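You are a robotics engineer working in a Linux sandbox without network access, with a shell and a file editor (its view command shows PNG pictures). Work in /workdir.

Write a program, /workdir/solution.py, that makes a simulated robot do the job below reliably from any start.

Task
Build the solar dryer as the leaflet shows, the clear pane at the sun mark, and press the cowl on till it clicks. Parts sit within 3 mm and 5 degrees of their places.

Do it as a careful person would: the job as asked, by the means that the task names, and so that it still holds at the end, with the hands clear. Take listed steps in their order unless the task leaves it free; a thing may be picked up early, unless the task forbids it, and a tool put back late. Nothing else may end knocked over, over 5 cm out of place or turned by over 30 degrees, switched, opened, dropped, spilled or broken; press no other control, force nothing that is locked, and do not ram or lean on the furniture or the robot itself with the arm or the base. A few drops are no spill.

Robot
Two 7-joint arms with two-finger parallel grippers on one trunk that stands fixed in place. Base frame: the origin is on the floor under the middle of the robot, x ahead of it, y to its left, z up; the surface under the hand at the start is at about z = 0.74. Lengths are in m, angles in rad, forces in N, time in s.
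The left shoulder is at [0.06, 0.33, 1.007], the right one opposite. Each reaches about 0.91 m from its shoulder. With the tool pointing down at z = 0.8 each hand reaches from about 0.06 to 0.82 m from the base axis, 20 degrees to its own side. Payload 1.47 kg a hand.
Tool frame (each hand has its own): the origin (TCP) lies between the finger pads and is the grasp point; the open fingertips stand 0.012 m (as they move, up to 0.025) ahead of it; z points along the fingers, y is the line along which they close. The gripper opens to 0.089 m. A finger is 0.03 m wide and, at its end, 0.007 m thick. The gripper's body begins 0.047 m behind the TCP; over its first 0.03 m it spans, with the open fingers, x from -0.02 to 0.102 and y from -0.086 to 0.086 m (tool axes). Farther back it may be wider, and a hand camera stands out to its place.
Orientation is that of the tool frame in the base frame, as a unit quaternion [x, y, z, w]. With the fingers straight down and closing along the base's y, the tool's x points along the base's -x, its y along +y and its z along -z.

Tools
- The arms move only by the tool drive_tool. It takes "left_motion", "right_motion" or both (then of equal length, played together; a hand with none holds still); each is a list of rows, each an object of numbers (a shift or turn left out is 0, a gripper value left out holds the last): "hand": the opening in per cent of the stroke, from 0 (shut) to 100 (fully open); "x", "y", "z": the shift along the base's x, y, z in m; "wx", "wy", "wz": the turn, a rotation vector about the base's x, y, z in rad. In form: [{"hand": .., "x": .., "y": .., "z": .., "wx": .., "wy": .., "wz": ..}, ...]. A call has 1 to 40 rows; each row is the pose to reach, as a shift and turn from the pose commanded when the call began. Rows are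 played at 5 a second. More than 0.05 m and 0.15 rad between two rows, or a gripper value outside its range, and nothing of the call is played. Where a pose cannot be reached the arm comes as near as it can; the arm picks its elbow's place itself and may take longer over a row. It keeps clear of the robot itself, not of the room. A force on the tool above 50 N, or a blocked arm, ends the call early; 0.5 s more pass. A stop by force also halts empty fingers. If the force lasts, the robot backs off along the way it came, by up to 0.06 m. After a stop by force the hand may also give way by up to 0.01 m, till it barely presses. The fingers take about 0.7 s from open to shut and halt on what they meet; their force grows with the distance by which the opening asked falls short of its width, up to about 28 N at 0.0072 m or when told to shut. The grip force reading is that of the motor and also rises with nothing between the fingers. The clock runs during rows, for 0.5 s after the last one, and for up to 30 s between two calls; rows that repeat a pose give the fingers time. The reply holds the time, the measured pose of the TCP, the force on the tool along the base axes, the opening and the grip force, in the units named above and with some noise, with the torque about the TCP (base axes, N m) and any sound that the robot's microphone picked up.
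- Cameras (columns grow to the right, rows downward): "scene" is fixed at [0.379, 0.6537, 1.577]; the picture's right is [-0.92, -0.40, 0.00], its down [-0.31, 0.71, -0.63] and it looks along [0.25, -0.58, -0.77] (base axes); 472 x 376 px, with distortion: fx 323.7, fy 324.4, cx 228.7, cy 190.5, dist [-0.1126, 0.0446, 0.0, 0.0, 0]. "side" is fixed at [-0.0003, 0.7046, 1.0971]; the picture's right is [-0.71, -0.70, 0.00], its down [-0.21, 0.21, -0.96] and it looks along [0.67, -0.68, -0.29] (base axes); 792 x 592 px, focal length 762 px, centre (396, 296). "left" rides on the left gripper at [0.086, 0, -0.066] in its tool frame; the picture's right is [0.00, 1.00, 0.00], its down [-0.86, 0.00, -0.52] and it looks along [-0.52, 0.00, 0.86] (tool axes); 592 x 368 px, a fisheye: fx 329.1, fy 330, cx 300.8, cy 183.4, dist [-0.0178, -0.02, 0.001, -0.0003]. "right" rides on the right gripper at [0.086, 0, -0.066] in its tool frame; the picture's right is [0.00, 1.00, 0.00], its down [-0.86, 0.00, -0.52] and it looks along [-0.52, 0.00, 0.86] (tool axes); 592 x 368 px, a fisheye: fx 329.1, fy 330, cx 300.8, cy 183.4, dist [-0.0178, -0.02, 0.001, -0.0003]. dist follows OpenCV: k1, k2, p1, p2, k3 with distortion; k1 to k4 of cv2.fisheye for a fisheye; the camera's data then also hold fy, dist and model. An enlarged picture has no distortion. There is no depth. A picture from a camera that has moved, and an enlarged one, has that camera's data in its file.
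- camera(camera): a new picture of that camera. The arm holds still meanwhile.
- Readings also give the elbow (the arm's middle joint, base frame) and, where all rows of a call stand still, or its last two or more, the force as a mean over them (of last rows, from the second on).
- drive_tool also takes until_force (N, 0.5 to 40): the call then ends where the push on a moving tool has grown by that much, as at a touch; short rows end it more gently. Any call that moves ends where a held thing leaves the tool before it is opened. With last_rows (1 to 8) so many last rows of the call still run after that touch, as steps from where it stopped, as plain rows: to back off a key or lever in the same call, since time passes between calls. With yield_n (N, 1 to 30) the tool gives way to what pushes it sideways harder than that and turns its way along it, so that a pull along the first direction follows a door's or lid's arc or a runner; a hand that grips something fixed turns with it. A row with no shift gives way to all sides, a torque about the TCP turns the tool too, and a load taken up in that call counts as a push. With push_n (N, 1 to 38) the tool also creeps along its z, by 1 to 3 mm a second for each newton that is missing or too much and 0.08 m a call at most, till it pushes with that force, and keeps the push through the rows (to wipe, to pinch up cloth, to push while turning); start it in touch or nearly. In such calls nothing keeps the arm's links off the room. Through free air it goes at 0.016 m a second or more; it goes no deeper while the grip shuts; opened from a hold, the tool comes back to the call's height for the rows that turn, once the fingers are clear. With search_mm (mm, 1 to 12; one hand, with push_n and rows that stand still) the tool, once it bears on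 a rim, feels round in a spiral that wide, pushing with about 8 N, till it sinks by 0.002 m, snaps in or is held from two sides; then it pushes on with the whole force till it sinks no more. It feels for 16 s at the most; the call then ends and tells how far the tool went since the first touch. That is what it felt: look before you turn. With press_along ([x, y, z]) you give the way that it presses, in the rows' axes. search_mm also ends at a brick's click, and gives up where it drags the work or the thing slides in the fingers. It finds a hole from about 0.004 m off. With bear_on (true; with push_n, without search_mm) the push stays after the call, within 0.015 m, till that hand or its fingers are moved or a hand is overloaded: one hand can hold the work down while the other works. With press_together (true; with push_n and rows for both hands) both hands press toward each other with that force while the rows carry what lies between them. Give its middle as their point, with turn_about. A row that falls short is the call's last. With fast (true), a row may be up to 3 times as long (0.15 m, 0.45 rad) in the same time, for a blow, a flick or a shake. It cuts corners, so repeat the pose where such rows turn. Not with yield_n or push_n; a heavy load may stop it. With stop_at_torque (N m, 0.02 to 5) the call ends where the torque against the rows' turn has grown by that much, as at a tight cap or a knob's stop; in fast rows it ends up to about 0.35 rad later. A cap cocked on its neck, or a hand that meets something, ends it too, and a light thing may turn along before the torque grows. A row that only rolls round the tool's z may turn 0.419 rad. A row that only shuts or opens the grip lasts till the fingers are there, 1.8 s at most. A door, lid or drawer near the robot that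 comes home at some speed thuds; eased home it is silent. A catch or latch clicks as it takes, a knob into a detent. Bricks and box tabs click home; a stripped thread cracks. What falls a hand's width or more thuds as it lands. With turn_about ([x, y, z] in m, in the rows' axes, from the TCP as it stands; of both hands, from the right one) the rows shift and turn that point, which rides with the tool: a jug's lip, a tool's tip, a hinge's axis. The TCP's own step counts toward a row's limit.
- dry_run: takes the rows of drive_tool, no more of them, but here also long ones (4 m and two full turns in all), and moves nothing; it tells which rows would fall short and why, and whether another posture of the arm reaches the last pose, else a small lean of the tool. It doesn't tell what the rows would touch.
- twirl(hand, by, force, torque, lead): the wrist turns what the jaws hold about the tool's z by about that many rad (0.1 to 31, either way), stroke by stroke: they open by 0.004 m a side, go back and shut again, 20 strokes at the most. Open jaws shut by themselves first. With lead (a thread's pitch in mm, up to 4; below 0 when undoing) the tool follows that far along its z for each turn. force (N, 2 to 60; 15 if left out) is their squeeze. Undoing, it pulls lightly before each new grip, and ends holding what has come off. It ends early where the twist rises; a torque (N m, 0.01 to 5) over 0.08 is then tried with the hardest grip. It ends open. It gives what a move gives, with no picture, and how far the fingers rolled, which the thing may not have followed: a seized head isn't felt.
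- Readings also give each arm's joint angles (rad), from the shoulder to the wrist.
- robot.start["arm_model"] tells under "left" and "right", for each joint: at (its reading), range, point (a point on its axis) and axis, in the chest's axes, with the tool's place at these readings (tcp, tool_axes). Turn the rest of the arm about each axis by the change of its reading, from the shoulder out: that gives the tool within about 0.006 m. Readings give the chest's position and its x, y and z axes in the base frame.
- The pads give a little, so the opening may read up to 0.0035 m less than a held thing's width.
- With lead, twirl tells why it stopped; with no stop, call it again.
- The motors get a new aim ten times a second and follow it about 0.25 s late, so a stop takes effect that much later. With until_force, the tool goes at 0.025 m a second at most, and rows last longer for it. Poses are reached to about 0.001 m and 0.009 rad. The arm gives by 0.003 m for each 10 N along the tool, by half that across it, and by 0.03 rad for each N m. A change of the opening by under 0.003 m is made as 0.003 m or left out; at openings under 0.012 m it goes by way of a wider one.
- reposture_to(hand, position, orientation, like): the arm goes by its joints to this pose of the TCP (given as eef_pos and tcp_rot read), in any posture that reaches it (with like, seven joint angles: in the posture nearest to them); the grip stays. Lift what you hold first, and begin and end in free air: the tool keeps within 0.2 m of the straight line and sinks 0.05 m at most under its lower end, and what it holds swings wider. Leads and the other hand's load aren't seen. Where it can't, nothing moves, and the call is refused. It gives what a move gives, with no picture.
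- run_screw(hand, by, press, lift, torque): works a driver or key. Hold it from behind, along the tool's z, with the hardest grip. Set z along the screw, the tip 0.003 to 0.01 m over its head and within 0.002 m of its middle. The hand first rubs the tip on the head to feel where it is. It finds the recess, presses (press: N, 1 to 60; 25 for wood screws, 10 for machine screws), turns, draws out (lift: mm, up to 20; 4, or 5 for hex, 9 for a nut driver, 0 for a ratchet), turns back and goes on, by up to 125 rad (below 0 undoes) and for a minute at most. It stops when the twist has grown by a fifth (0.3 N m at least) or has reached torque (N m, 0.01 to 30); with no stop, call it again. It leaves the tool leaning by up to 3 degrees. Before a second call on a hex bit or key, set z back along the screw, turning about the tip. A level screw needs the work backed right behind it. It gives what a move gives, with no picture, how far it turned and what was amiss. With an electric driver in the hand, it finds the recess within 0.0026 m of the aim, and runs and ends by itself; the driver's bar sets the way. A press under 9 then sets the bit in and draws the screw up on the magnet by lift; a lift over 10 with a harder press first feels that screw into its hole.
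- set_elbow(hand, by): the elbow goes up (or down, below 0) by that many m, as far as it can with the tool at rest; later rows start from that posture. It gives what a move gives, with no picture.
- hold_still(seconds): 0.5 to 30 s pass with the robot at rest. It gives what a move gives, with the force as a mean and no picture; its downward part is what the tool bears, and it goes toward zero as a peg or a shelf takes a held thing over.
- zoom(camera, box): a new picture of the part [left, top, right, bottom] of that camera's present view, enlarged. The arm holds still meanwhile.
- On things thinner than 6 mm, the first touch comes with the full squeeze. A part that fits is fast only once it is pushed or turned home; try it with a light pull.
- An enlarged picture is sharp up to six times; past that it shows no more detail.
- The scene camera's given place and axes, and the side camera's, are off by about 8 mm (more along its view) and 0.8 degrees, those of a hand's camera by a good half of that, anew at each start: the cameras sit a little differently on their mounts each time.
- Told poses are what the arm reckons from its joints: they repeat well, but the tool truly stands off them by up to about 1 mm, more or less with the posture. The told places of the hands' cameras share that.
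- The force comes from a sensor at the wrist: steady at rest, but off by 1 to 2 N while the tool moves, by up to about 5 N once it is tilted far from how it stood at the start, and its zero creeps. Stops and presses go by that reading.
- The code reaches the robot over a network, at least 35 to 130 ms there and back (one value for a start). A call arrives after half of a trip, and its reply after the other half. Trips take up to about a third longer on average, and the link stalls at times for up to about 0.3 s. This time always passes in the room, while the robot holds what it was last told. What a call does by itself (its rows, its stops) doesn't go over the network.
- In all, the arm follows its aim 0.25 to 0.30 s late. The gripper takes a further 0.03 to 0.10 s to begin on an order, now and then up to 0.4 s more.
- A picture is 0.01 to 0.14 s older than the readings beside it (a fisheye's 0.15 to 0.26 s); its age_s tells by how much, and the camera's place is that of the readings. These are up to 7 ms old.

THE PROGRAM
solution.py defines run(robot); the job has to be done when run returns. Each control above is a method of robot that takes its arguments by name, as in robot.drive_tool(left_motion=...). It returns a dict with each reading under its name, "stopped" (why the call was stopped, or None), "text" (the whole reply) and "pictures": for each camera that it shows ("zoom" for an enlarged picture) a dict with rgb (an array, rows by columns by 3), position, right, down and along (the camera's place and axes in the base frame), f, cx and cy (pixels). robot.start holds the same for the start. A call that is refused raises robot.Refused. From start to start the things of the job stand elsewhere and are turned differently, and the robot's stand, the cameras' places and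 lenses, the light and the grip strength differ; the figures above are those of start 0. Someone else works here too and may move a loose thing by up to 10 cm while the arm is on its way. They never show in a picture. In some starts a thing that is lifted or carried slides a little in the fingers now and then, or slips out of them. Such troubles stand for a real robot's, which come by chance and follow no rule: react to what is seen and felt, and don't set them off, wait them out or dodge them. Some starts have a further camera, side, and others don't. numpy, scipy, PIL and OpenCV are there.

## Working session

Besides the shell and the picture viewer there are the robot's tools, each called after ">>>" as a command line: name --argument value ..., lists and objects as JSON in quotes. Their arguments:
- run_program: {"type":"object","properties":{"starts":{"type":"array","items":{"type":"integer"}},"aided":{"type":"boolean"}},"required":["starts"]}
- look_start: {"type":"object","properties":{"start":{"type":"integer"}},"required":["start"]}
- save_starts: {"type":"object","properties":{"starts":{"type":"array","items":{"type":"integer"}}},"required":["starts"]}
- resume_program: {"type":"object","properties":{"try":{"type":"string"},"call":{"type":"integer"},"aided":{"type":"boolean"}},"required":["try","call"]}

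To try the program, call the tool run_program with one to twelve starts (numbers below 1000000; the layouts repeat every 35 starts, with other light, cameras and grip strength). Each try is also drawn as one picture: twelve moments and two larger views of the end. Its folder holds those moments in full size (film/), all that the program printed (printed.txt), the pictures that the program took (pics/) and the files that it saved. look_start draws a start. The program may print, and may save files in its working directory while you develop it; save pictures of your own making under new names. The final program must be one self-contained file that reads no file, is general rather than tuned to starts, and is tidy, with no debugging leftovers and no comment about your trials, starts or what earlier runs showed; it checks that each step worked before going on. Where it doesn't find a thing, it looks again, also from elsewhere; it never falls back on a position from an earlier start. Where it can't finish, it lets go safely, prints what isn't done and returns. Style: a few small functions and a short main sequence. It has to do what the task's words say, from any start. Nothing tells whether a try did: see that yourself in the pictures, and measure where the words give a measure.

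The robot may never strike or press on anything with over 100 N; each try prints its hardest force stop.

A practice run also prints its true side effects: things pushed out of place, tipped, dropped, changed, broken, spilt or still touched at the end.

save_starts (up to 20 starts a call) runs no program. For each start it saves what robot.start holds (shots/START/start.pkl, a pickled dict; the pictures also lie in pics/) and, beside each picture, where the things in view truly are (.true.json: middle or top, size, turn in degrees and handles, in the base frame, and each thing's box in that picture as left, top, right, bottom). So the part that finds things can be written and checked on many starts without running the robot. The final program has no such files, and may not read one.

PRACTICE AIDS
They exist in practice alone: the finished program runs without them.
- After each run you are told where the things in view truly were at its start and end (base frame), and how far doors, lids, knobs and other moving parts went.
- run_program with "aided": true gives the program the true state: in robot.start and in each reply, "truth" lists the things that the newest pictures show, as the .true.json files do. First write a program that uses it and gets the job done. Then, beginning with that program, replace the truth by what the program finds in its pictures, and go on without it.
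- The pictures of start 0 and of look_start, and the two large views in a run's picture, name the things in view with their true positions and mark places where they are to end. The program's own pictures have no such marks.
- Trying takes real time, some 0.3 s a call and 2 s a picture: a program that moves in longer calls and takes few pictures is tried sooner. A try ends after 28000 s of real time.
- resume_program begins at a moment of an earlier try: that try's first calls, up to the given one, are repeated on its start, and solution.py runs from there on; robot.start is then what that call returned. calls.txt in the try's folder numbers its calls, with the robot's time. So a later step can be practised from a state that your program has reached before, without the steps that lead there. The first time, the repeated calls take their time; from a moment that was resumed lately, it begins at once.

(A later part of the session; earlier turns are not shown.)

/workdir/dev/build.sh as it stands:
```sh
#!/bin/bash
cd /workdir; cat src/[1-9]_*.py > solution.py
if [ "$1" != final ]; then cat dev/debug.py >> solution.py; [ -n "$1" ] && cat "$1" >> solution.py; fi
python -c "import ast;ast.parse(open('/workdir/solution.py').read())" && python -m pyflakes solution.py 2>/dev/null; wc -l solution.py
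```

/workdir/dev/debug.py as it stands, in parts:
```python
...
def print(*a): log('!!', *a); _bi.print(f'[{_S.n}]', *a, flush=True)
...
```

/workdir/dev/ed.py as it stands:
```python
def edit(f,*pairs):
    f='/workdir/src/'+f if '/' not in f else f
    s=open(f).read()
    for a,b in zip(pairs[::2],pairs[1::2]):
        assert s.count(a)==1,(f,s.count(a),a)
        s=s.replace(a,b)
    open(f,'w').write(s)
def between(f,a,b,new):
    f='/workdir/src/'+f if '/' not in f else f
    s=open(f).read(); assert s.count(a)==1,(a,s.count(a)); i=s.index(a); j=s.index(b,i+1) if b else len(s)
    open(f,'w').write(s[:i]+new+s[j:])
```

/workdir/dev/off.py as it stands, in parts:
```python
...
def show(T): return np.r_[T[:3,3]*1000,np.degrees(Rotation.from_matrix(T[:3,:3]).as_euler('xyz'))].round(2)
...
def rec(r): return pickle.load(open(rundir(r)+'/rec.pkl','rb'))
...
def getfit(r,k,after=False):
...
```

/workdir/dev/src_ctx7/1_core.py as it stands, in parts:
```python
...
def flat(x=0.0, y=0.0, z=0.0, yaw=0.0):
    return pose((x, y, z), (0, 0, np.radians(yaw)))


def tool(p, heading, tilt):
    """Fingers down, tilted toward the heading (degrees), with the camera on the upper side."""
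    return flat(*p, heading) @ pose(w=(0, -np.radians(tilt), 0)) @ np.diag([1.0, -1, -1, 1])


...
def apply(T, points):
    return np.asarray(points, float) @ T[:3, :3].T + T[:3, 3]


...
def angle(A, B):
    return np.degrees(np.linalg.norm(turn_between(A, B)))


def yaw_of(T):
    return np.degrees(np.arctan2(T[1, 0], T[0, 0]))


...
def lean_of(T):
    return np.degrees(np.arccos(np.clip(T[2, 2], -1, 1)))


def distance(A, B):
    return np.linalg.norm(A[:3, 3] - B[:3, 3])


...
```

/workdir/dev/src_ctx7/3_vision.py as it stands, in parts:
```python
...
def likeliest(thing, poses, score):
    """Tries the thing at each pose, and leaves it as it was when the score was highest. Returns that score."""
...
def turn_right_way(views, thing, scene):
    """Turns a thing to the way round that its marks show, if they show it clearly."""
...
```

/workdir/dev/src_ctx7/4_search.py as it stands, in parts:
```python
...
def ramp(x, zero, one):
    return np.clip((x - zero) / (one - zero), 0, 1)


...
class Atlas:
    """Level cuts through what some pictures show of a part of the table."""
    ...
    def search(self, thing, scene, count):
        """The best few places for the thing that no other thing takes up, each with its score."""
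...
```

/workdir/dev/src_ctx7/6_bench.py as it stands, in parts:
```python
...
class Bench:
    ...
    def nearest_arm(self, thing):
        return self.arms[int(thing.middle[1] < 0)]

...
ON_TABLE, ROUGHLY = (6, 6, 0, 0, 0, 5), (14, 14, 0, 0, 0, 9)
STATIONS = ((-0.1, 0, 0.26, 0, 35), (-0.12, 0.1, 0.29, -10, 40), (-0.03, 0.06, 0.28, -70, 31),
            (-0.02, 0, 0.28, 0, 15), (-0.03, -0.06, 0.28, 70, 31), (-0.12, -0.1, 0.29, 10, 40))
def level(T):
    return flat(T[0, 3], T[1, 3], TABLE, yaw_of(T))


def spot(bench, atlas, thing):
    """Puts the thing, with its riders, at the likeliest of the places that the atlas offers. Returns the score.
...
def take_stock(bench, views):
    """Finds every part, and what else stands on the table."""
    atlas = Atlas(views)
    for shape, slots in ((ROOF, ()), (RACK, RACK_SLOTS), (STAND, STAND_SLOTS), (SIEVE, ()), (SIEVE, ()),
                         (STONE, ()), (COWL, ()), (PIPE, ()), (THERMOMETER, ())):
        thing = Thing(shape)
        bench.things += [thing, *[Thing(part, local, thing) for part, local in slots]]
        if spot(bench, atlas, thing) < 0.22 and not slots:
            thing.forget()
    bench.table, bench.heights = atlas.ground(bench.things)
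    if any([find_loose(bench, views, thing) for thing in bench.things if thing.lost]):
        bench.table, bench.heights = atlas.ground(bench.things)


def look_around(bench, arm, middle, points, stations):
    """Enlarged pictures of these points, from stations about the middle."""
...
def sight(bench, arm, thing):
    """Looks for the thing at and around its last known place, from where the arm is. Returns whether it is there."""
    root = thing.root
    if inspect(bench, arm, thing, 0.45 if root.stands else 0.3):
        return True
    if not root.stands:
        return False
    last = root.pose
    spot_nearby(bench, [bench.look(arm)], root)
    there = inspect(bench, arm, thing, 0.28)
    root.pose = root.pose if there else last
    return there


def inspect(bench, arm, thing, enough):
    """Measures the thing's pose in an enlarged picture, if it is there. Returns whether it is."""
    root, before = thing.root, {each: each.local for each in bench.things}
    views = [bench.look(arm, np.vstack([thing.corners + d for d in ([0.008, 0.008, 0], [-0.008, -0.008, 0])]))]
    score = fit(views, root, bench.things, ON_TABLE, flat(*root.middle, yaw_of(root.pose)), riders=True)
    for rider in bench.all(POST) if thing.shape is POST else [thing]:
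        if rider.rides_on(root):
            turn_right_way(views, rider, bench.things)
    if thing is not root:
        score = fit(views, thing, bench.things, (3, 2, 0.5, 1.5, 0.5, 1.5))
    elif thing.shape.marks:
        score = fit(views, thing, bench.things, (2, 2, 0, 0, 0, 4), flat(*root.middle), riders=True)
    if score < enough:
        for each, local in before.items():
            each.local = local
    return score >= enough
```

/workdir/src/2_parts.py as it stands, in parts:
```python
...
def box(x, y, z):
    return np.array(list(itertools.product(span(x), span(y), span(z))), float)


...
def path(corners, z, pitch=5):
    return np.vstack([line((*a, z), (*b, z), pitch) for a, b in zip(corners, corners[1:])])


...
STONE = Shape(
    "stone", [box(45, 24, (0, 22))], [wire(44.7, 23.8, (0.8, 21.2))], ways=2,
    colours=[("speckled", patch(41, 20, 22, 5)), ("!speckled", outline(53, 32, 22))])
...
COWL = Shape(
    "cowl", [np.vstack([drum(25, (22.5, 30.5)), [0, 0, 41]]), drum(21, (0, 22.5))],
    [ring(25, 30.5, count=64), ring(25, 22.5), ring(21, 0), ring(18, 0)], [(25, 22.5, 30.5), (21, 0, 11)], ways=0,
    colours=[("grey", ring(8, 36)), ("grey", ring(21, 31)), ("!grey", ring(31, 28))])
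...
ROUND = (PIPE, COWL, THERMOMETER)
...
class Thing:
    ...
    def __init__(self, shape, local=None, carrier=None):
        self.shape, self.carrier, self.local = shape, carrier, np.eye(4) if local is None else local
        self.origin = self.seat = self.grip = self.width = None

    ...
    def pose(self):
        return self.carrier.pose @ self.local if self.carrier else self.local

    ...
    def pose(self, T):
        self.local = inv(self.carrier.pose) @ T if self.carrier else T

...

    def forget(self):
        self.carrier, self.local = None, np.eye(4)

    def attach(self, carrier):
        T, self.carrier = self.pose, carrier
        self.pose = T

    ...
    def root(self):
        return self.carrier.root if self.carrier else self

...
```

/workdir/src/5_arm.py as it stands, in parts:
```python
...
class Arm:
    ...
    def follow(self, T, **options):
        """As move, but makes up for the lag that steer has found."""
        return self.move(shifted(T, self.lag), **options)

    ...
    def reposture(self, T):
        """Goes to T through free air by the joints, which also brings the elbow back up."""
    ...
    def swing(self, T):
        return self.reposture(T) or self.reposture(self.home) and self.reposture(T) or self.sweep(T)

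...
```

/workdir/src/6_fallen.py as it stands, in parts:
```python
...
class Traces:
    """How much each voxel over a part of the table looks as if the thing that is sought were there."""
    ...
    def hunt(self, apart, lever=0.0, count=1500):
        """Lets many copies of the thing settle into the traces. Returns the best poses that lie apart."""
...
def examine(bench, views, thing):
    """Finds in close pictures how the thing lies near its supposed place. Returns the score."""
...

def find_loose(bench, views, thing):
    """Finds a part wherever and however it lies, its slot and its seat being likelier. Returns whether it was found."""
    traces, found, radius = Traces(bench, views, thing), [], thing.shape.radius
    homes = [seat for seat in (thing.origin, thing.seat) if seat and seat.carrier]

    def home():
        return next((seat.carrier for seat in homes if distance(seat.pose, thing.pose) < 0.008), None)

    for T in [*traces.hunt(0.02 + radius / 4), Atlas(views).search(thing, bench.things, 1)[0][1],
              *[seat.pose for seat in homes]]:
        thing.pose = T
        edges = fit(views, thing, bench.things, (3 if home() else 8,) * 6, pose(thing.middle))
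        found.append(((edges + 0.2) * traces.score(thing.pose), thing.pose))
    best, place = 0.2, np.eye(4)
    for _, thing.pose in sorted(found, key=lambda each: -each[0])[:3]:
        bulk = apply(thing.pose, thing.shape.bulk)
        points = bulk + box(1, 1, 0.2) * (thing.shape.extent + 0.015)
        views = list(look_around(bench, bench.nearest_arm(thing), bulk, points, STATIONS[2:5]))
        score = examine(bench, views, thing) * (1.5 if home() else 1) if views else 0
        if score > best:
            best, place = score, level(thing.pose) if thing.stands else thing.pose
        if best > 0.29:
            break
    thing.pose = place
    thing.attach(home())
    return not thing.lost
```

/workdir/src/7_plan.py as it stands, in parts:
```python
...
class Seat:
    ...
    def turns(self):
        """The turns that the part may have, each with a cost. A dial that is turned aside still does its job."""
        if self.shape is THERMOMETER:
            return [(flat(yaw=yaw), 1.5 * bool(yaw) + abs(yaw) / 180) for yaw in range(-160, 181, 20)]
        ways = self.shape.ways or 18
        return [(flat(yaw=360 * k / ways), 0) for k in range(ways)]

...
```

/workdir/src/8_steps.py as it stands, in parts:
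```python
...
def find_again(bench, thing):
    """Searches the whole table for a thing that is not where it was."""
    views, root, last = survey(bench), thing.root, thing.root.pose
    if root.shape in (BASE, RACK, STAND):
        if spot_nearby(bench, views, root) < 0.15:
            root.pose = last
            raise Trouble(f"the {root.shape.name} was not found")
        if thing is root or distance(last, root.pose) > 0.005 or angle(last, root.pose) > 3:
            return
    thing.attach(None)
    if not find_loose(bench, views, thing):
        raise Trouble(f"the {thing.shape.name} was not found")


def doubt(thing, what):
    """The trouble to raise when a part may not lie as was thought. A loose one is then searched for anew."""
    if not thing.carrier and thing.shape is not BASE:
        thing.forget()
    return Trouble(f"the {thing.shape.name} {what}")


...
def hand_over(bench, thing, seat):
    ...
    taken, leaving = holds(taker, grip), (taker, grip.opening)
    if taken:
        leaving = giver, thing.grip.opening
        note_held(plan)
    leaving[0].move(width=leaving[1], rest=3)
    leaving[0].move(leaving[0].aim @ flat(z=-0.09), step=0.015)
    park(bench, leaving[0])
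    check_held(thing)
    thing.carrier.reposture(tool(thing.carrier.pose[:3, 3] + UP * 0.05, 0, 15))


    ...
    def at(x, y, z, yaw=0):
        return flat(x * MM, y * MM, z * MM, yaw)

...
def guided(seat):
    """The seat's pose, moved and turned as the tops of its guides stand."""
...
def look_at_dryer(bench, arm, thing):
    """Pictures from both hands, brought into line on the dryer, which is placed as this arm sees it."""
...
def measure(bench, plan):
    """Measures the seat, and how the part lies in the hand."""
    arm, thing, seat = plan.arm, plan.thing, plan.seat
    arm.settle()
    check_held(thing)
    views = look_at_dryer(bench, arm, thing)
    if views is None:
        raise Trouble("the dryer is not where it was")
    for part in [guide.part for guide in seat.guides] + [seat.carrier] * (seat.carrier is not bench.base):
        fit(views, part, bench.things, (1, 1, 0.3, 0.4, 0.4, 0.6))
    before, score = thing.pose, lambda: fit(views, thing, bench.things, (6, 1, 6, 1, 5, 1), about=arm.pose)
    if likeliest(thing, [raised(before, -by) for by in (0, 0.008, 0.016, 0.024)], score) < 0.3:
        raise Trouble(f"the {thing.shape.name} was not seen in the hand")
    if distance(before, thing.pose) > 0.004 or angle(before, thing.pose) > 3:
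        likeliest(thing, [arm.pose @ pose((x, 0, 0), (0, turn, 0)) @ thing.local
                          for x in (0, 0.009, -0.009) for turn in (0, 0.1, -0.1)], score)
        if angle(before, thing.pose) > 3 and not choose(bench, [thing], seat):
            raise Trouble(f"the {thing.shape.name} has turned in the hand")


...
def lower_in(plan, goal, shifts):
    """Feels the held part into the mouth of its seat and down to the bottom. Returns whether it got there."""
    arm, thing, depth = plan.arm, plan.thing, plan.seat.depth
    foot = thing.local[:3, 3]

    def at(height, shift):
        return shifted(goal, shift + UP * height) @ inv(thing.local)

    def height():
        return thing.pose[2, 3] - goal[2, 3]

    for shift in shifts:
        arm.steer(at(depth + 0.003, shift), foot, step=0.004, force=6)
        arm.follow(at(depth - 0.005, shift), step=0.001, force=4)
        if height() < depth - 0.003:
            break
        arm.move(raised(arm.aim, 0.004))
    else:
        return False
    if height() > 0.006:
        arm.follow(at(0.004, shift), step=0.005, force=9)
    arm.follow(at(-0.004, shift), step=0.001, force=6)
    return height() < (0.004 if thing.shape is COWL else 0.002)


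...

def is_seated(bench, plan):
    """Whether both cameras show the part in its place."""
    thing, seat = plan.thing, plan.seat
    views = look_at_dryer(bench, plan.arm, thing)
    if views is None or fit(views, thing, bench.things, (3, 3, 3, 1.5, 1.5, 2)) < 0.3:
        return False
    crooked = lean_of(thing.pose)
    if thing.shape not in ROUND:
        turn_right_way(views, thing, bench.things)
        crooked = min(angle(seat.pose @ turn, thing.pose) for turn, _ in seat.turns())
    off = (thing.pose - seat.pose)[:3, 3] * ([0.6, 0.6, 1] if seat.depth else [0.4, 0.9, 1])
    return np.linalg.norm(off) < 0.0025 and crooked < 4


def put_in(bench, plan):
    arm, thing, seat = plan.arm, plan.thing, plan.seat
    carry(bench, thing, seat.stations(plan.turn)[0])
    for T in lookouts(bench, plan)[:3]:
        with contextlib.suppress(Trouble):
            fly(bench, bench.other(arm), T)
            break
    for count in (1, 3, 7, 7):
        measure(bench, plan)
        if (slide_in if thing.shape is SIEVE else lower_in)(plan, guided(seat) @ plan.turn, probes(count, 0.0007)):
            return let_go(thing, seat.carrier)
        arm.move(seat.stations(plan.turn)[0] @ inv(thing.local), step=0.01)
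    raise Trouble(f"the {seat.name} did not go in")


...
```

View /workdir/dev/m.png

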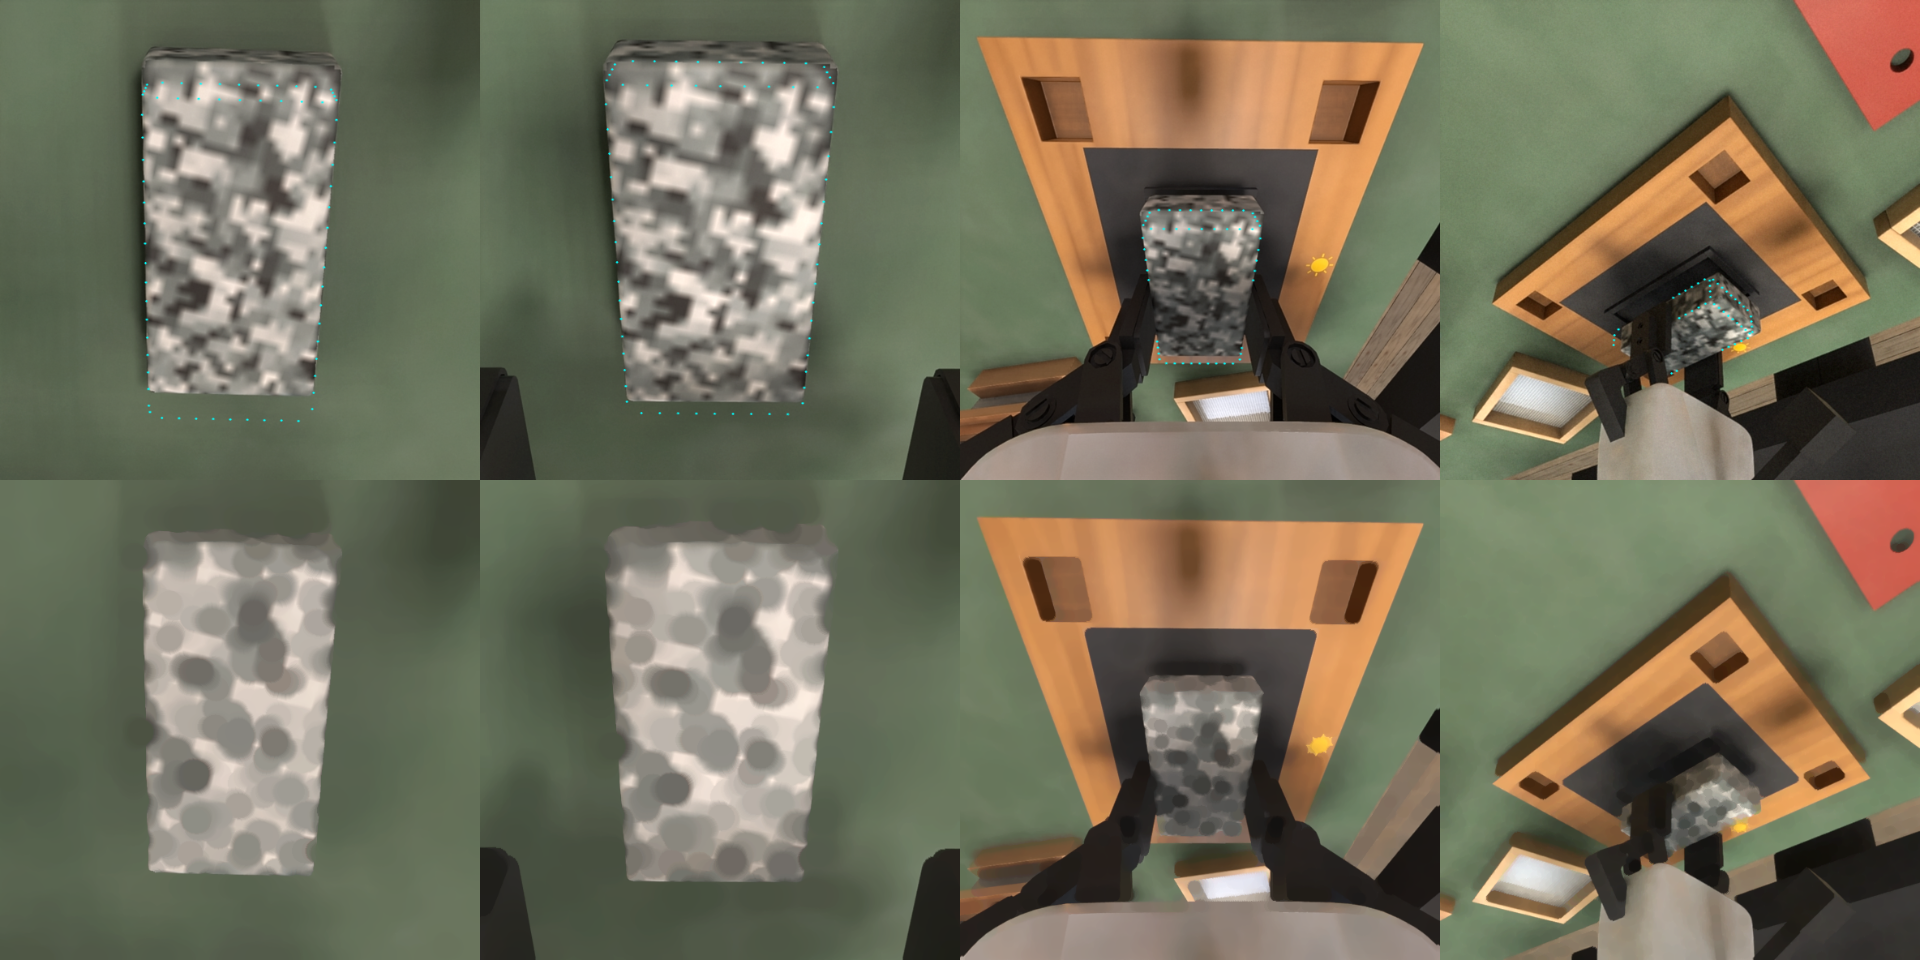

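```bash
cd /workdir && python - <<'EOF'
import sys; sys.path.insert(0,'dev')
from ed import *
edit('src/2_parts.py','"stone", [box(45, 24, (0, 22))], [wire','"stone", [box(44.7, 23.8, (0.8, 21.2))], [wire')
EOF
cat > dev/t16.py <<'EOF'
exec(open('/workdir/dev/off.py').read())
n=0
for r in ('024_start37','024_start43','024_start6','024_start36','024_start46'):
    F=rec(r)['fits']
    for k,f in enumerate(F):
        if tuple(f['spread'])!=(6,6,0,0,0,5): continue
        out=[]
        for sp in (6,12):
            g=getfit(r,k); s=fit(g.views,g.thing,g.scene,(sp,sp,0,0,0,5),g.about,True); out.append((s,g.thing.pose))
        n+=1
        if distance(out[0][1],out[1][1])>0.001: print(r[-2:],k,g.thing.shape.name,'%.2f %.2f'%(out[0][0],out[1][0]),'d %.1f'%(1000*distance(out[0][1],out[1][1])),flush=True)
print(n)
EOF
time python dev/t16.py
```

```text
37 60 stone 0.40 0.49 d 6.4
37 64 stone 0.43 0.49 d 8.5
37 65 stone 0.38 0.42 d 4.3
43 102 stone 0.43 0.56 d 8.8
43 103 stone 0.46 0.52 d 4.8
43 413 thermometer 0.13 0.15 d 2.8
43 473 thermometer 0.23 0.00 d 8.1
t6 336 runner wall 0.12 0.15 d 8.1
t6 564 thermometer 0.40 0.51 d 2.0
36 344 rack 0.64 0.56 d 1.1
237
real	0m55.210s
user	1m44.000s
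sys	0m1.086s
```

```bash
cd /workdir && cat > dev/t16.py <<'EOF'
exec(open('/workdir/dev/off.py').read())
n=0
for r in ('024_start37','024_start43','024_start6','024_start36','024_start46','023_start35','023_start19','024_start39'):
    F=rec(r)['fits']
    for k,f in enumerate(F):
        if tuple(f['spread'])!=(3,3,3,1.5,1.5,2): continue
        g=getfit(r,k); T=g.thing.pose
        w=fit(g.views,g.thing,g.scene,(8,8,4,1.5,1.5,2)); W=g.thing.pose
        g.thing.pose=T; t=fit(g.views,g.thing,g.scene,(1.5,1.5,1,.6,.6,1)); P=g.thing.pose if t>=0.87*w else W
        n+=1
        if distance(P,g.result)>0.001 or max(t,w)<0.4: print(r[-2:],k,g.thing.shape.name,'old %.2f wide %.2f tight %.2f'%(g.score,w,t),'old',show(inv(T)@g.result)[:3],'new',show(inv(T)@P)[:3],flush=True)
print(n)
EOF
time python dev/t16.py
```

```text
37 85 stone old 0.26 wide 0.48 tight 0.29 old [ 1.12 -0.27  3.64] new [-6.8   0.12  5.18]
37 203 runner wall old 0.82 wide 0.81 tight 0.78 old [ 1.06  2.29 -0.56] new [ 0.75  0.5  -0.47]
37 237 black panel old 0.46 wide 0.51 tight 0.47 old [0.03 0.48 2.9 ] new [ 0.   -0.09 -0.64]
37 273 sieve old 0.60 wide 0.60 tight 0.57 old [-2.01  0.    0.1 ] new [-0.21 -0.03 -0.02]
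43 260 sieve old 0.64 wide 0.65 tight 0.64 old [-2.61 -0.15 -0.16] new [-0.2  -0.15 -0.08]
t6 266 runner wall old 0.80 wide 0.80 tight 0.78 old [ 0.9   2.61 -0.58] new [ 0.    0.72 -0.5 ]
t6 392 runner wall old 0.77 wide 0.77 tight 0.77 old [-0.49  1.63 -0.  ] new [-0.35  0.17  0.01]
36 304 sieve old 0.69 wide 0.69 tight 0.70 old [ 1.37 -0.1   0.06] new [-0.14 -0.1   0.02]
116
real	0m29.623s
user	0m55.178s
sys	0m0.815s
```

```bash
cd /workdir && python - <<'EOF'
import sys; sys.path.insert(0,'dev')
from ed import *
edit('src/2_parts.py',
'self.origin = self.seat = self.grip = self.width = None','self.origin = self.seat = self.grip = self.width = self.last_seen = None',
'''    def forget(self):
        self.carrier, self.local = None, np.eye(4)
''','''    def forget(self):
        self.last_seen = self.last_seen if self.lost else self.pose
        self.carrier, self.local = None, np.eye(4)
''')
edit('src/6_bench.py',
'''        if spot(bench, atlas, thing) < 0.22 and not slots:
            thing.forget()
''','''        if spot(bench, atlas, thing) < 0.22 and not slots:
            thing.pose = np.eye(4)
''',
'0.45 if root.stands else 0.3):','0.45 if root.stands else 0.2):',
'''    score = fit(views, root, bench.things, ON_TABLE, flat(*root.middle, yaw_of(root.pose)), riders=True)
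''','''    spread = ROUGHLY if root.shape is STONE else ON_TABLE
    score = fit(views, root, bench.things, spread, flat(*root.middle, yaw_of(root.pose)), riders=True)
''')
between('src/6_fallen.py','def find_loose(',None,'''def find_loose(bench, views, thing):
    """Finds a part wherever and however it lies. Returns whether it was found."""
    traces, found, radius = Traces(bench, views, thing), [], thing.shape.radius
    homes = [seat for seat in (thing.origin, thing.seat) if seat and seat.carrier]

    def home():
        return next((seat.carrier for seat in homes if distance(seat.pose, thing.pose) < 0.008), None)

    def odds():
        """It is likeliest to be in its slot or its seat, or else near where it was last seen."""
        gone = 0 if thing.last_seen is None else np.linalg.norm((thing.pose - thing.last_seen)[:2, 3])
        return 1.5 if home() else 1 - 0.3 * ramp(gone, 0.2, 0.5)

    for T in [*traces.hunt(0.02 + radius / 4), Atlas(views).search(thing, bench.things, 1)[0][1],
              *[seat.pose for seat in homes]]:
        thing.pose = T
        edges = fit(views, thing, bench.things, (3 if home() else 8,) * 6, pose(thing.middle))
        found.append(((edges + 0.2) * traces.score(thing.pose) * odds(), thing.pose))
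    best, place = 0.2, np.eye(4)
    for _, thing.pose in sorted(found, key=lambda each: -each[0])[:3]:
        bulk = apply(thing.pose, thing.shape.bulk)
        points = bulk + box(1, 1, 0.2) * (thing.shape.extent + 0.015)
        views = list(look_around(bench, bench.nearest_arm(thing), bulk, points, STATIONS[2:5]))
        score = examine(bench, views, thing) * odds() if views else 0
        if score > best:
            best, place = score, level(thing.pose) if thing.stands else thing.pose
        if best > 0.29:
            break
    thing.pose = place
    thing.attach(home())
    return not thing.lost
''')
edit('src/8_steps.py',
'''    thing.attach(None)
    if not find_loose''','''    thing.forget()
    if not find_loose''',
'''    thing.carrier.reposture(tool(thing.carrier.pose[:3, 3] + UP * 0.05, 0, 15))
''','''    thing.carrier.swing(tool(thing.carrier.pose[:3, 3] + [-0.08, 0.1 * thing.carrier.sign, 0.04], 0, 25))
''',
'''    before, score = thing.pose, lambda: fit(views, thing, bench.things, (6, 1, 6, 1, 5, 1), about=arm.pose)
    if likeliest(''','''    before = thing.pose

    def score():
        fitted = fit(views, thing, bench.things, (6, 1, 6, 1, 5, 1), about=arm.pose)
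        return fitted * (1 - 0.15 * ramp(distance(before, thing.pose), 0.003, 0.006))

    if likeliest(''',
'(0, 0.008, 0.016, 0.024)], score) < 0.3:','(0, 0.008, 0.016, 0.024)], score) < 0.28:',
'''    arm.follow(at(-0.004, shift), step=0.001, force=6)
    return height() < (0.004 if thing.shape is COWL else 0.002)
''','''    touched = not arm.follow(at(-0.02, shift), step=0.001, force=6)
    return touched and height() < (0.004 if thing.shape is COWL else 0.002)
''')
between('src/8_steps.py','def is_seated(','def put_in(','''def is_seated(bench, plan):
    """Whether both cameras show the part in its place, and not clearly better beside it."""
    thing, seat = plan.thing, plan.seat
    views = look_at_dryer(bench, plan.arm, thing)
    if views is None:
        return False
    score, found = fit(views, thing, bench.things, (8, 8, 4, 1.5, 1.5, 2)), thing.pose
    thing.pose = guided(seat) @ plan.turn
    if fit(views, thing, bench.things, (1.5, 1.5, 1, 0.6, 0.6, 1)) < max(0.87 * score, 0.3):
        thing.pose = found
        if score < 0.3:
            return False
    crooked = lean_of(thing.pose)
    if thing.shape not in ROUND:
        turn_right_way(views, thing, bench.things)
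        crooked = min(angle(seat.pose @ turn, thing.pose) for turn, _ in seat.turns())
    off = (inv(seat.pose) @ thing.pose)[:3, 3] * ([0.6, 0.6, 1] if seat.depth else [0.4, 0.9, 1])
    return np.linalg.norm(off) < 0.0025 and crooked < 4


''')
EOF
grep -n "def lower_in" -A28 src/8_steps.py | tail -14; grep -h " IN " runs/024_*/log.txt | grep True | awk '{for(i=1;i<=NF;i++) if($i=="goal"){print $4,$5,$(i+3)}}' | awk '{k=$1" "$2; if(!(k in lo)||$3<lo[k])lo[k]=$3; if(!(k in hi)||$3>hi[k])hi[k]=$3} END{for(k in lo)print k,lo[k],hi[k]}' | sort
```

```text
434-            break
435-        arm.move(raised(arm.aim, 0.004))
436-    else:
437-        return False
438-    if height() > 0.006:
439-        arm.follow(at(0.004, shift), step=0.005, force=9)
440-    touched = not arm.follow(at(-0.02, shift), step=0.001, force=6)
441-    return touched and height() < (0.004 if thing.shape is COWL else 0.002)
442-
443-
444-def slide_in(plan, goal, shifts):
445-    """Slides the held sieve in over its runners and sets it down. Returns whether it got there."""
446-    arm, thing = plan.arm, plan.thing
447-    outside, inside = plan.seat.way
black panel 0.0 1.0
clear pane 0.2 0.9
cowl True 0.4 1.0
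left runner -0.2 1.5
lower sieve -0.1 1.1
pipe True -0.8 1.0
post True -0.2 1.0
right runner 0.6 1.5
roof True -0.3 1.0
stone True -4.7 0.2
thermometer True 0.1 1.3
upper sieve -0.7 0.9
```

```bash
cd /workdir && dev/build.sh && python -c "import ast;ast.parse(open('solution.py').read())" && python dev/t11.py 024_start43:420 | cut -c1-250
```

```text
2178 solution.py
024_start43 420 thermometer survey 0.35*0.57 [ 447. -465.  761.] 0.36*0.39 [ 951. -176.  751.] 0.29*0.34 [ 954. -273.  742.] 7s
```

>>> run_program --starts '[48,49,50,51,52,53,54,72]' --aided true

```text
start 48: the program ran to its end; ended at 1343 s after 751 calls; force stops 0; side effects: none; picture: runs/025_start48/film.png
truly, at the start (base frame, m): dryer base middle [0.617, -0.005, 0.753], turned -90.0 degrees; heat stone middle [0.497, 0.296, 0.751], turned -59.0 degrees; grooved post middle [0.577, 0.442, 0.829], turned -91.0 degrees; grooved post middle [0.632, 0.441, 0.829], turned 89.0 degrees; grooved post middle [0.687, 0.44, 0.829], turned -1.0 degrees; grooved post middle [0.742, 0.438, 0.829], turned -91.0 degrees; runner wall middle [0.626, 0.325, 0.813], turned -166.0 degrees; runner wall middle [0.668, 0.159, 0.813], turned 14.0 degrees; black panel middle [0.641, 0.263, 0.814], turned 14.0 degrees; clear pane middle [0.653, 0.217, 0.814], turned 14.0 degrees; drying sieve middle [0.418, 0.129, 0.749], turned -104.0 degrees; drying sieve middle [0.414, -0.086, 0.749], turned 125.0 degrees; dryer roof middle [0.651, -0.267, 0.753], turned -90.0 degrees; chimney pipe middle [0.685, -0.472, 0.775], turned -15.0 degrees; stem thermometer middle [0.591, -0.491, 0.761], turned -48.0 degrees; chimney cowl middle [0.481, -0.479, 0.76], turned -136.0 degrees
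truly, at the end (base frame, m): dryer base middle [0.505, -0.016, 0.753], turned -90.0 degrees; heat stone middle [0.505, -0.015, 0.773], turned -90.0 degrees; grooved post middle [0.44, -0.101, 0.831], turned 0.0 degrees; grooved post middle [0.57, 0.069, 0.831], turned -180.0 degrees; grooved post middle [0.57, -0.101, 0.831], turned 90.0 degrees; grooved post middle [0.44, 0.069, 0.831], turned -90.0 degrees; runner wall middle [0.505, -0.091, 0.83], turned -180.0 degrees; runner wall middle [0.505, 0.059, 0.83], turned 0.0 degrees; black panel middle [0.571, -0.016, 0.83], turned -90.0 degrees; clear pane middle [0.441, -0.016, 0.83], turned -90.0 degrees; drying sieve middle [0.507, -0.017, 0.859], turned 90.0 degrees; drying sieve middle [0.506, -0.016, 0.815], turned -90.0 degrees; dryer roof middle [0.506, -0.015, 0.915], turned -90.0 degrees; chimney pipe middle [0.506, -0.015, 0.944], turned -21.0 degrees; stem thermometer middle [0.477, -0.075, 0.901], turned -90.0 degrees; chimney cowl middle [0.506, -0.015, 0.989], turned -146.0 degrees
[150] Trying again: the post slipped out.
[302] Trying again: the post slipped out.
[340] Trying again: the post slipped out.
[749] The solar dryer is built.

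start 49: the program ran to its end; ended at 1125 s after 639 calls; force stops 0; side effects: none; picture: runs/025_start49/film.png
truly, at the start (base frame, m): dryer base middle [0.657, -0.01, 0.753], turned -85.0 degrees; heat stone middle [0.481, 0.464, 0.751], turned 156.0 degrees; grooved post middle [0.589, 0.428, 0.829], turned -100.0 degrees; grooved post middle [0.643, 0.418, 0.829], turned 80.0 degrees; grooved post middle [0.697, 0.408, 0.829], turned -10.0 degrees; grooved post middle [0.751, 0.399, 0.829], turned -100.0 degrees; runner wall middle [0.62, 0.323, 0.813], turned -167.0 degrees; runner wall middle [0.659, 0.157, 0.813], turned 13.0 degrees; black panel middle [0.634, 0.262, 0.814], turned 13.0 degrees; clear pane middle [0.645, 0.215, 0.814], turned 13.0 degrees; drying sieve middle [0.471, 0.212, 0.749], turned -98.0 degrees; drying sieve middle [0.46, -0.236, 0.749], turned -94.0 degrees; dryer roof middle [0.66, -0.255, 0.753], turned -90.0 degrees; chimney pipe middle [0.765, -0.412, 0.775], turned -135.0 degrees; stem thermometer middle [0.918, -0.245, 0.761], turned -160.0 degrees; chimney cowl middle [0.55, -0.457, 0.76], turned 79.0 degrees
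truly, at the end (base frame, m): dryer base middle [0.549, -0.016, 0.753], turned -90.0 degrees; heat stone middle [0.549, -0.016, 0.773], turned 90.0 degrees; grooved post middle [0.485, 0.069, 0.831], turned -90.0 degrees; grooved post middle [0.484, -0.101, 0.831], turned 0.0 degrees; grooved post middle [0.615, 0.069, 0.831], turned -180.0 degrees; grooved post middle [0.614, -0.101, 0.831], turned 89.0 degrees; runner wall middle [0.55, -0.091, 0.83], turned 180.0 degrees; runner wall middle [0.55, 0.059, 0.83], turned 0.0 degrees; black panel middle [0.614, -0.016, 0.83], turned -90.0 degrees; clear pane middle [0.485, -0.016, 0.83], turned -90.0 degrees; drying sieve middle [0.55, -0.015, 0.815], turned -90.0 degrees; drying sieve middle [0.55, -0.016, 0.859], turned -90.0 degrees; dryer roof middle [0.55, -0.015, 0.915], turned -90.0 degrees; chimney pipe middle [0.55, -0.015, 0.944], turned -125.0 degrees; stem thermometer middle [0.52, -0.075, 0.901], turned -91.0 degrees; chimney cowl middle [0.55, -0.015, 0.989], turned 89.0 degrees
[236] Trying again: the post slipped out.
[637] The solar dryer is built.

start 50: the program ran to its end; ended at 1181 s after 659 calls; force stops 0; side effects: dryer post holder tipped; picture: runs/025_start50/film.png
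truly, at the start (base frame, m): dryer base middle [0.608, -0.051, 0.753], turned -88.0 degrees; heat stone middle [0.376, 0.401, 0.751], turned -155.0 degrees; grooved post middle [0.492, 0.372, 0.829], turned -73.0 degrees; grooved post middle [0.545, 0.388, 0.829], turned 107.0 degrees; grooved post middle [0.597, 0.405, 0.829], turned 17.0 degrees; grooved post middle [0.65, 0.421, 0.829], turned -73.0 degrees; runner wall middle [0.605, 0.281, 0.813], turned 170.0 degrees; runner wall middle [0.577, 0.113, 0.813], turned -10.0 degrees; black panel middle [0.595, 0.219, 0.814], turned -10.0 degrees; clear pane middle [0.587, 0.172, 0.814], turned -10.0 degrees; drying sieve middle [0.408, 0.146, 0.749], turned -4.0 degrees; drying sieve middle [0.418, -0.2, 0.749], turned -179.0 degrees; dryer roof middle [0.601, -0.297, 0.753], turned -89.0 degrees; chimney pipe middle [0.769, -0.299, 0.775], turned 47.0 degrees; stem thermometer middle [0.646, -0.473, 0.761], turned -37.0 degrees; chimney cowl middle [0.455, -0.327, 0.76], turned -52.0 degrees
truly, at the end (base frame, m): dryer base middle [0.505, -0.047, 0.753], turned -90.0 degrees; heat stone middle [0.505, -0.047, 0.773], turned -90.0 degrees; grooved post middle [0.483, 0.559, 0.752], turned 167.0 degrees; grooved post middle [0.545, 0.516, 0.752], turned -6.0 degrees; grooved post middle [0.602, 0.451, 0.752], turned 2.0 degrees; grooved post middle [0.569, -0.131, 0.831], turned 90.0 degrees; runner wall middle [0.605, 0.281, 0.813], turned 170.0 degrees; runner wall middle [0.577, 0.113, 0.813], turned -10.0 degrees; black panel middle [0.595, 0.217, 0.814], turned -10.0 degrees; clear pane middle [0.587, 0.172, 0.814], turned -10.0 degrees; drying sieve middle [0.408, 0.146, 0.749], turned -4.0 degrees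; drying sieve middle [0.426, -0.51, 0.749], turned -179.0 degrees; dryer roof middle [0.601, -0.297, 0.753], turned -89.0 degrees; chimney pipe middle [0.769, -0.299, 0.775], turned 47.0 degrees; stem thermometer middle [0.646, -0.473, 0.761], turned -37.0 degrees; chimney cowl middle [0.455, -0.327, 0.76], turned -52.0 degrees
[50] Trying again: the sieve was not gripped.
[126] Trying again: the stone slipped out.
[195] Trying again: the post slipped out.
solution.py:2116: UserWarning: Gimbal lock detected. Setting third angle to zero since it is not possible to uniquely determine all angles.
  if after: after(r, c, *a, **k)
[379] Trying again: the stand was not found.
[476] Trying again: the post could not be made out.
[520] Trying again: the stand was not found.
[617] Trying again: the stand was not found.
[638] Trying again: the stand was not found.
[659] Stopped: the stand was not found. Not done: post, post, post, right runner wall, left runner wall, black panel, lower sieve, upper sieve, clear pane, roof, pipe, cowl, thermometer.

start 51: the program ran to its end; ended at 1010 s after 578 calls; force stops 0; side effects: none; picture: runs/025_start51/film.png
truly, at the start (base frame, m): dryer base middle [0.485, -0.159, 0.753], turned -178.0 degrees; heat stone middle [0.408, 0.278, 0.751], turned -91.0 degrees; grooved post middle [0.608, 0.295, 0.829], turned -107.0 degrees; grooved post middle [0.661, 0.279, 0.829], turned 73.0 degrees; grooved post middle [0.713, 0.263, 0.829], turned -17.0 degrees; grooved post middle [0.766, 0.247, 0.829], turned -107.0 degrees; runner wall middle [0.669, 0.173, 0.813], turned 177.0 degrees; runner wall middle [0.659, 0.002, 0.813], turned -3.0 degrees; black panel middle [0.665, 0.11, 0.814], turned -3.0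 degrees; clear pane middle [0.663, 0.062, 0.814], turned -3.0 degrees; drying sieve middle [0.463, 0.055, 0.749], turned -122.0 degrees; drying sieve middle [0.423, -0.356, 0.749], turned -102.0 degrees; dryer roof middle [0.61, -0.405, 0.753], turned -90.0 degrees; chimney pipe middle [0.453, -0.602, 0.775], turned 127.0 degrees; stem thermometer middle [0.372, -0.526, 0.761], turned -54.0 degrees; chimney cowl middle [0.621, -0.573, 0.76], turned 74.0 degrees
truly, at the end (base frame, m): dryer base middle [0.46, -0.061, 0.753], turned -90.0 degrees; heat stone middle [0.461, -0.061, 0.773], turned -90.0 degrees; grooved post middle [0.525, -0.146, 0.831], turned 90.0 degrees; grooved post middle [0.526, 0.024, 0.831], turned 179.0 degrees; grooved post middle [0.395, -0.146, 0.831], turned 0.0 degrees; grooved post middle [0.395, 0.025, 0.831], turned -91.0 degrees; runner wall middle [0.46, -0.136, 0.83], turned 180.0 degrees; runner wall middle [0.461, 0.015, 0.83], turned 0.0 degrees; black panel middle [0.525, -0.061, 0.83], turned -90.0 degrees; clear pane middle [0.395, -0.061, 0.83], turned -90.0 degrees; drying sieve middle [0.461, -0.061, 0.815], turned 90.0 degrees; drying sieve middle [0.461, -0.061, 0.859], turned -90.0 degrees; dryer roof middle [0.461, -0.06, 0.915], turned -90.0 degrees; chimney pipe middle [0.462, -0.06, 0.944], turned 137.0 degrees; stem thermometer middle [0.431, -0.12, 0.901], turned -90.0 degrees; chimney cowl middle [0.462, -0.06, 0.989], turned 83.0 degrees
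[575] The solar dryer is built.

start 52: the program ran to its end; ended at 1884 s after 1132 calls; force stops 0; side effects: none; picture: runs/025_start52/film.png
truly, at the start (base frame, m): dryer base middle [0.705, -0.007, 0.753], turned -92.0 degrees; heat stone middle [0.475, 0.389, 0.751], turned -157.0 degrees; grooved post middle [0.59, 0.45, 0.829], turned -94.0 degrees; grooved post middle [0.645, 0.446, 0.829], turned 86.0 degrees; grooved post middle [0.7, 0.443, 0.829], turned -4.0 degrees; grooved post middle [0.754, 0.439, 0.829], turned -94.0 degrees; runner wall middle [0.766, 0.326, 0.813], turned 167.0 degrees; runner wall middle [0.728, 0.159, 0.813], turned -13.0 degrees; black panel middle [0.752, 0.264, 0.814], turned -13.0 degrees; clear pane middle [0.741, 0.217, 0.814], turned -13.0 degrees; drying sieve middle [0.547, 0.244, 0.749], turned -151.0 degrees; drying sieve middle [0.503, -0.203, 0.749], turned -98.0 degrees; dryer roof middle [0.706, -0.263, 0.753], turned -86.0 degrees; chimney pipe middle [0.611, -0.504, 0.775], turned -68.0 degrees; stem thermometer middle [0.88, -0.381, 0.761], turned 33.0 degrees; chimney cowl middle [0.714, -0.483, 0.76], turned -112.0 degrees
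truly, at the end (base frame, m): dryer base middle [0.566, 0.001, 0.753], turned -90.0 degrees; heat stone middle [0.566, 0.001, 0.773], turned 90.0 degrees; grooved post middle [0.631, 0.086, 0.831], turned 180.0 degrees; grooved post middle [0.631, -0.084, 0.831], turned 90.0 degrees; grooved post middle [0.5, -0.083, 0.831], turned 0.0 degrees; grooved post middle [0.501, 0.086, 0.831], turned -90.0 degrees; runner wall middle [0.566, -0.074, 0.83], turned 180.0 degrees; runner wall middle [0.567, 0.076, 0.83], turned -1.0 degrees; black panel middle [0.631, 0.002, 0.83], turned -90.0 degrees; clear pane middle [0.501, 0.002, 0.83], turned -91.0 degrees; drying sieve middle [0.569, 0.002, 0.859], turned -91.0 degrees; drying sieve middle [0.567, 0.001, 0.815], turned -91.0 degrees; dryer roof middle [0.549, -0.113, 0.851], turned -90.0 degrees; chimney pipe middle [0.828, -0.199, 0.76], turned 165.0 degrees; stem thermometer middle [0.503, -0.186, 0.752], turned -71.0 degrees; chimney cowl middle [0.821, -0.244, 0.765], turned 71.0 degrees
[629] Trying again: the thermometer did not go in.
[762] Trying again: the thermometer did not go in.
[892] Trying again: the thermometer did not go in.
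[1019] Trying again: the thermometer did not go in.
[1078] Trying again: the thermometer was not gripped.
[1131] Stopped: the thermometer was not found. Not done: thermometer.

start 53: the program ran to its end; ended at 2506 s after 1335 calls; force stops 0; side effects: none; picture: runs/025_start53/film.png
truly, at the start (base frame, m): dryer base middle [0.689, -0.058, 0.753], turned -80.0 degrees; heat stone middle [0.489, 0.307, 0.751], turned -31.0 degrees; grooved post middle [0.635, 0.357, 0.829], turned -87.0 degrees; grooved post middle [0.69, 0.36, 0.829], turned 93.0 degrees; grooved post middle [0.745, 0.362, 0.829], turned 3.0 degrees; grooved post middle [0.8, 0.365, 0.829], turned -87.0 degrees; runner wall middle [0.658, 0.291, 0.813], turned 177.0 degrees; runner wall middle [0.65, 0.12, 0.813], turned -3.0 degrees; black panel middle [0.655, 0.228, 0.814], turned -3.0 degrees; clear pane middle [0.653, 0.18, 0.814], turned -3.0 degrees; drying sieve middle [0.467, 0.111, 0.749], turned -101.0 degrees; drying sieve middle [0.492, -0.199, 0.749], turned -75.0 degrees; dryer roof middle [0.707, -0.371, 0.753], turned 12.0 degrees; chimney pipe middle [0.721, -0.567, 0.775], turned -90.0 degrees; stem thermometer middle [0.456, -0.325, 0.761], turned 171.0 degrees; chimney cowl middle [0.481, -0.549, 0.76], turned -127.0 degrees
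truly, at the end (base frame, m): dryer base middle [0.626, -0.075, 0.753], turned -90.0 degrees; heat stone middle [0.625, -0.075, 0.773], turned -90.0 degrees; grooved post middle [0.69, -0.16, 0.831], turned 90.0 degrees; grooved post middle [0.691, 0.01, 0.831], turned -180.0 degrees; grooved post middle [0.56, -0.16, 0.831], turned 0.0 degrees; grooved post middle [0.561, 0.01, 0.831], turned -90.0 degrees; runner wall middle [0.657, 0.291, 0.813], turned 177.0 degrees; runner wall middle [0.65, 0.12, 0.813], turned -3.0 degrees; black panel middle [0.655, 0.229, 0.814], turned -3.0 degrees; clear pane middle [0.653, 0.181, 0.814], turned -3.0 degrees; drying sieve middle [0.467, 0.111, 0.749], turned -101.0 degrees; drying sieve middle [0.439, -0.149, 0.749], turned -75.0 degrees; dryer roof middle [0.707, -0.371, 0.753], turned 12.0 degrees; chimney pipe middle [0.721, -0.567, 0.775], turned -90.0 degrees; stem thermometer middle [0.456, -0.325, 0.761], turned 171.0 degrees; chimney cowl middle [0.481, -0.549, 0.76], turned -127.0 degrees
[51] Trying again: the sieve was not gripped.
[411] Trying again: the right runner wall could not be gripped the right way.
[621] Trying again: the right runner wall could not be gripped the right way.
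[789] Trying again: the right runner wall could not be gripped the right way.
[958] Trying again: the right runner wall could not be gripped the right way.
[1122] Trying again: the right runner wall could not be gripped the right way.
[1298] Stopped: the right runner wall could not be gripped the right way. Not done: right runner wall, left runner wall, black panel, lower sieve, upper sieve, clear pane, roof, pipe, cowl, thermometer.

start 54: the program ran to its end; ended at 1032 s after 614 calls; force stops 0; side effects: none; picture: runs/025_start54/film.png
truly, at the start (base frame, m): dryer base middle [0.663, 0.004, 0.753], turned -88.0 degrees; heat stone middle [0.598, 0.511, 0.751], turned 172.0 degrees; grooved post middle [0.583, 0.409, 0.829], turned -95.0 degrees; grooved post middle [0.638, 0.404, 0.829], turned 85.0 degrees; grooved post middle [0.693, 0.399, 0.829], turned -5.0 degrees; grooved post middle [0.747, 0.394, 0.829], turned -95.0 degrees; runner wall middle [0.705, 0.331, 0.813], turned 175.0 degrees; runner wall middle [0.689, 0.16, 0.813], turned -5.0 degrees; black panel middle [0.699, 0.268, 0.814], turned -5.0 degrees; clear pane middle [0.695, 0.22, 0.814], turned -5.0 degrees; drying sieve middle [0.488, 0.06, 0.749], turned 96.0 degrees; drying sieve middle [0.522, -0.208, 0.749], turned -99.0 degrees; dryer roof middle [0.726, -0.242, 0.753], turned -88.0 degrees; chimney pipe middle [0.674, -0.459, 0.775], turned 95.0 degrees; stem thermometer middle [0.472, -0.335, 0.761], turned -51.0 degrees; chimney cowl middle [0.824, -0.465, 0.76], turned 60.0 degrees
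truly, at the end (base frame, m): dryer base middle [0.58, 0.0, 0.753], turned -90.0 degrees; heat stone middle [0.58, 0.0, 0.773], turned 90.0 degrees; grooved post middle [0.645, 0.086, 0.831], turned 180.0 degrees; grooved post middle [0.645, -0.084, 0.831], turned 91.0 degrees; grooved post middle [0.515, -0.085, 0.831], turned 1.0 degrees; grooved post middle [0.515, 0.085, 0.831], turned -90.0 degrees; runner wall middle [0.579, -0.074, 0.83], turned -180.0 degrees; runner wall middle [0.58, 0.075, 0.83], turned 0.0 degrees; black panel middle [0.645, 0.001, 0.83], turned -90.0 degrees; clear pane middle [0.515, 0.0, 0.83], turned -90.0 degrees; drying sieve middle [0.58, 0.0, 0.859], turned 90.0 degrees; drying sieve middle [0.581, 0.0, 0.815], turned -90.0 degrees; dryer roof middle [0.579, 0.0, 0.915], turned -90.0 degrees; chimney pipe middle [0.58, -0.001, 0.944], turned 87.0 degrees; stem thermometer middle [0.55, -0.06, 0.901], turned -90.0 degrees; chimney cowl middle [0.58, -0.001, 0.989], turned 52.0 degrees
[611] The solar dryer is built.

start 72: the program ran to its end; ended at 1018 s after 582 calls; force stops 0; side effects: none; picture: runs/025_start72/film.png
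truly, at the start (base frame, m): dryer base middle [0.629, -0.103, 0.753], turned -82.0 degrees; heat stone middle [0.751, 0.387, 0.751], turned -95.0 degrees; grooved post middle [0.502, 0.3, 0.829], turned -90.0 degrees; grooved post middle [0.558, 0.3, 0.829], turned 90.0 degrees; grooved post middle [0.612, 0.3, 0.829], turned 0.0 degrees; grooved post middle [0.667, 0.3, 0.829], turned -90.0 degrees; runner wall middle [0.632, 0.23, 0.813], turned -168.0 degrees; runner wall middle [0.669, 0.063, 0.813], turned 12.0 degrees; black panel middle [0.646, 0.168, 0.814], turned 12.0 degrees; clear pane middle [0.656, 0.121, 0.814], turned 12.0 degrees; drying sieve middle [0.445, 0.147, 0.749], turned -75.0 degrees; drying sieve middle [0.414, -0.309, 0.749], turned -76.0 degrees; dryer roof middle [0.61, -0.356, 0.753], turned -87.0 degrees; chimney pipe middle [0.455, -0.537, 0.775], turned 65.0 degrees; stem thermometer middle [0.879, -0.461, 0.761], turned 160.0 degrees; chimney cowl middle [0.328, -0.509, 0.76], turned 40.0 degrees
truly, at the end (base frame, m): dryer base middle [0.461, -0.075, 0.753], turned -90.0 degrees; heat stone middle [0.461, -0.076, 0.773], turned -90.0 degrees; grooved post middle [0.526, -0.16, 0.831], turned 90.0 degrees; grooved post middle [0.526, 0.01, 0.831], turned -180.0 degrees; grooved post middle [0.396, -0.16, 0.831], turned 0.0 degrees; grooved post middle [0.396, 0.009, 0.831], turned -90.0 degrees; runner wall middle [0.461, -0.15, 0.83], turned 180.0 degrees; runner wall middle [0.461, -0.001, 0.83], turned 0.0 degrees; black panel middle [0.526, -0.076, 0.83], turned -90.0 degrees; clear pane middle [0.396, -0.076, 0.83], turned -90.0 degrees; drying sieve middle [0.461, -0.075, 0.815], turned -90.0 degrees; drying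 sieve middle [0.461, -0.075, 0.859], turned 90.0 degrees; dryer roof middle [0.462, -0.075, 0.915], turned -90.0 degrees; chimney pipe middle [0.462, -0.075, 0.944], turned 96.0 degrees; stem thermometer middle [0.432, -0.135, 0.901], turned -90.0 degrees; chimney cowl middle [0.462, -0.075, 0.989], turned 30.0 degrees
[580] The solar dryer is built.
```

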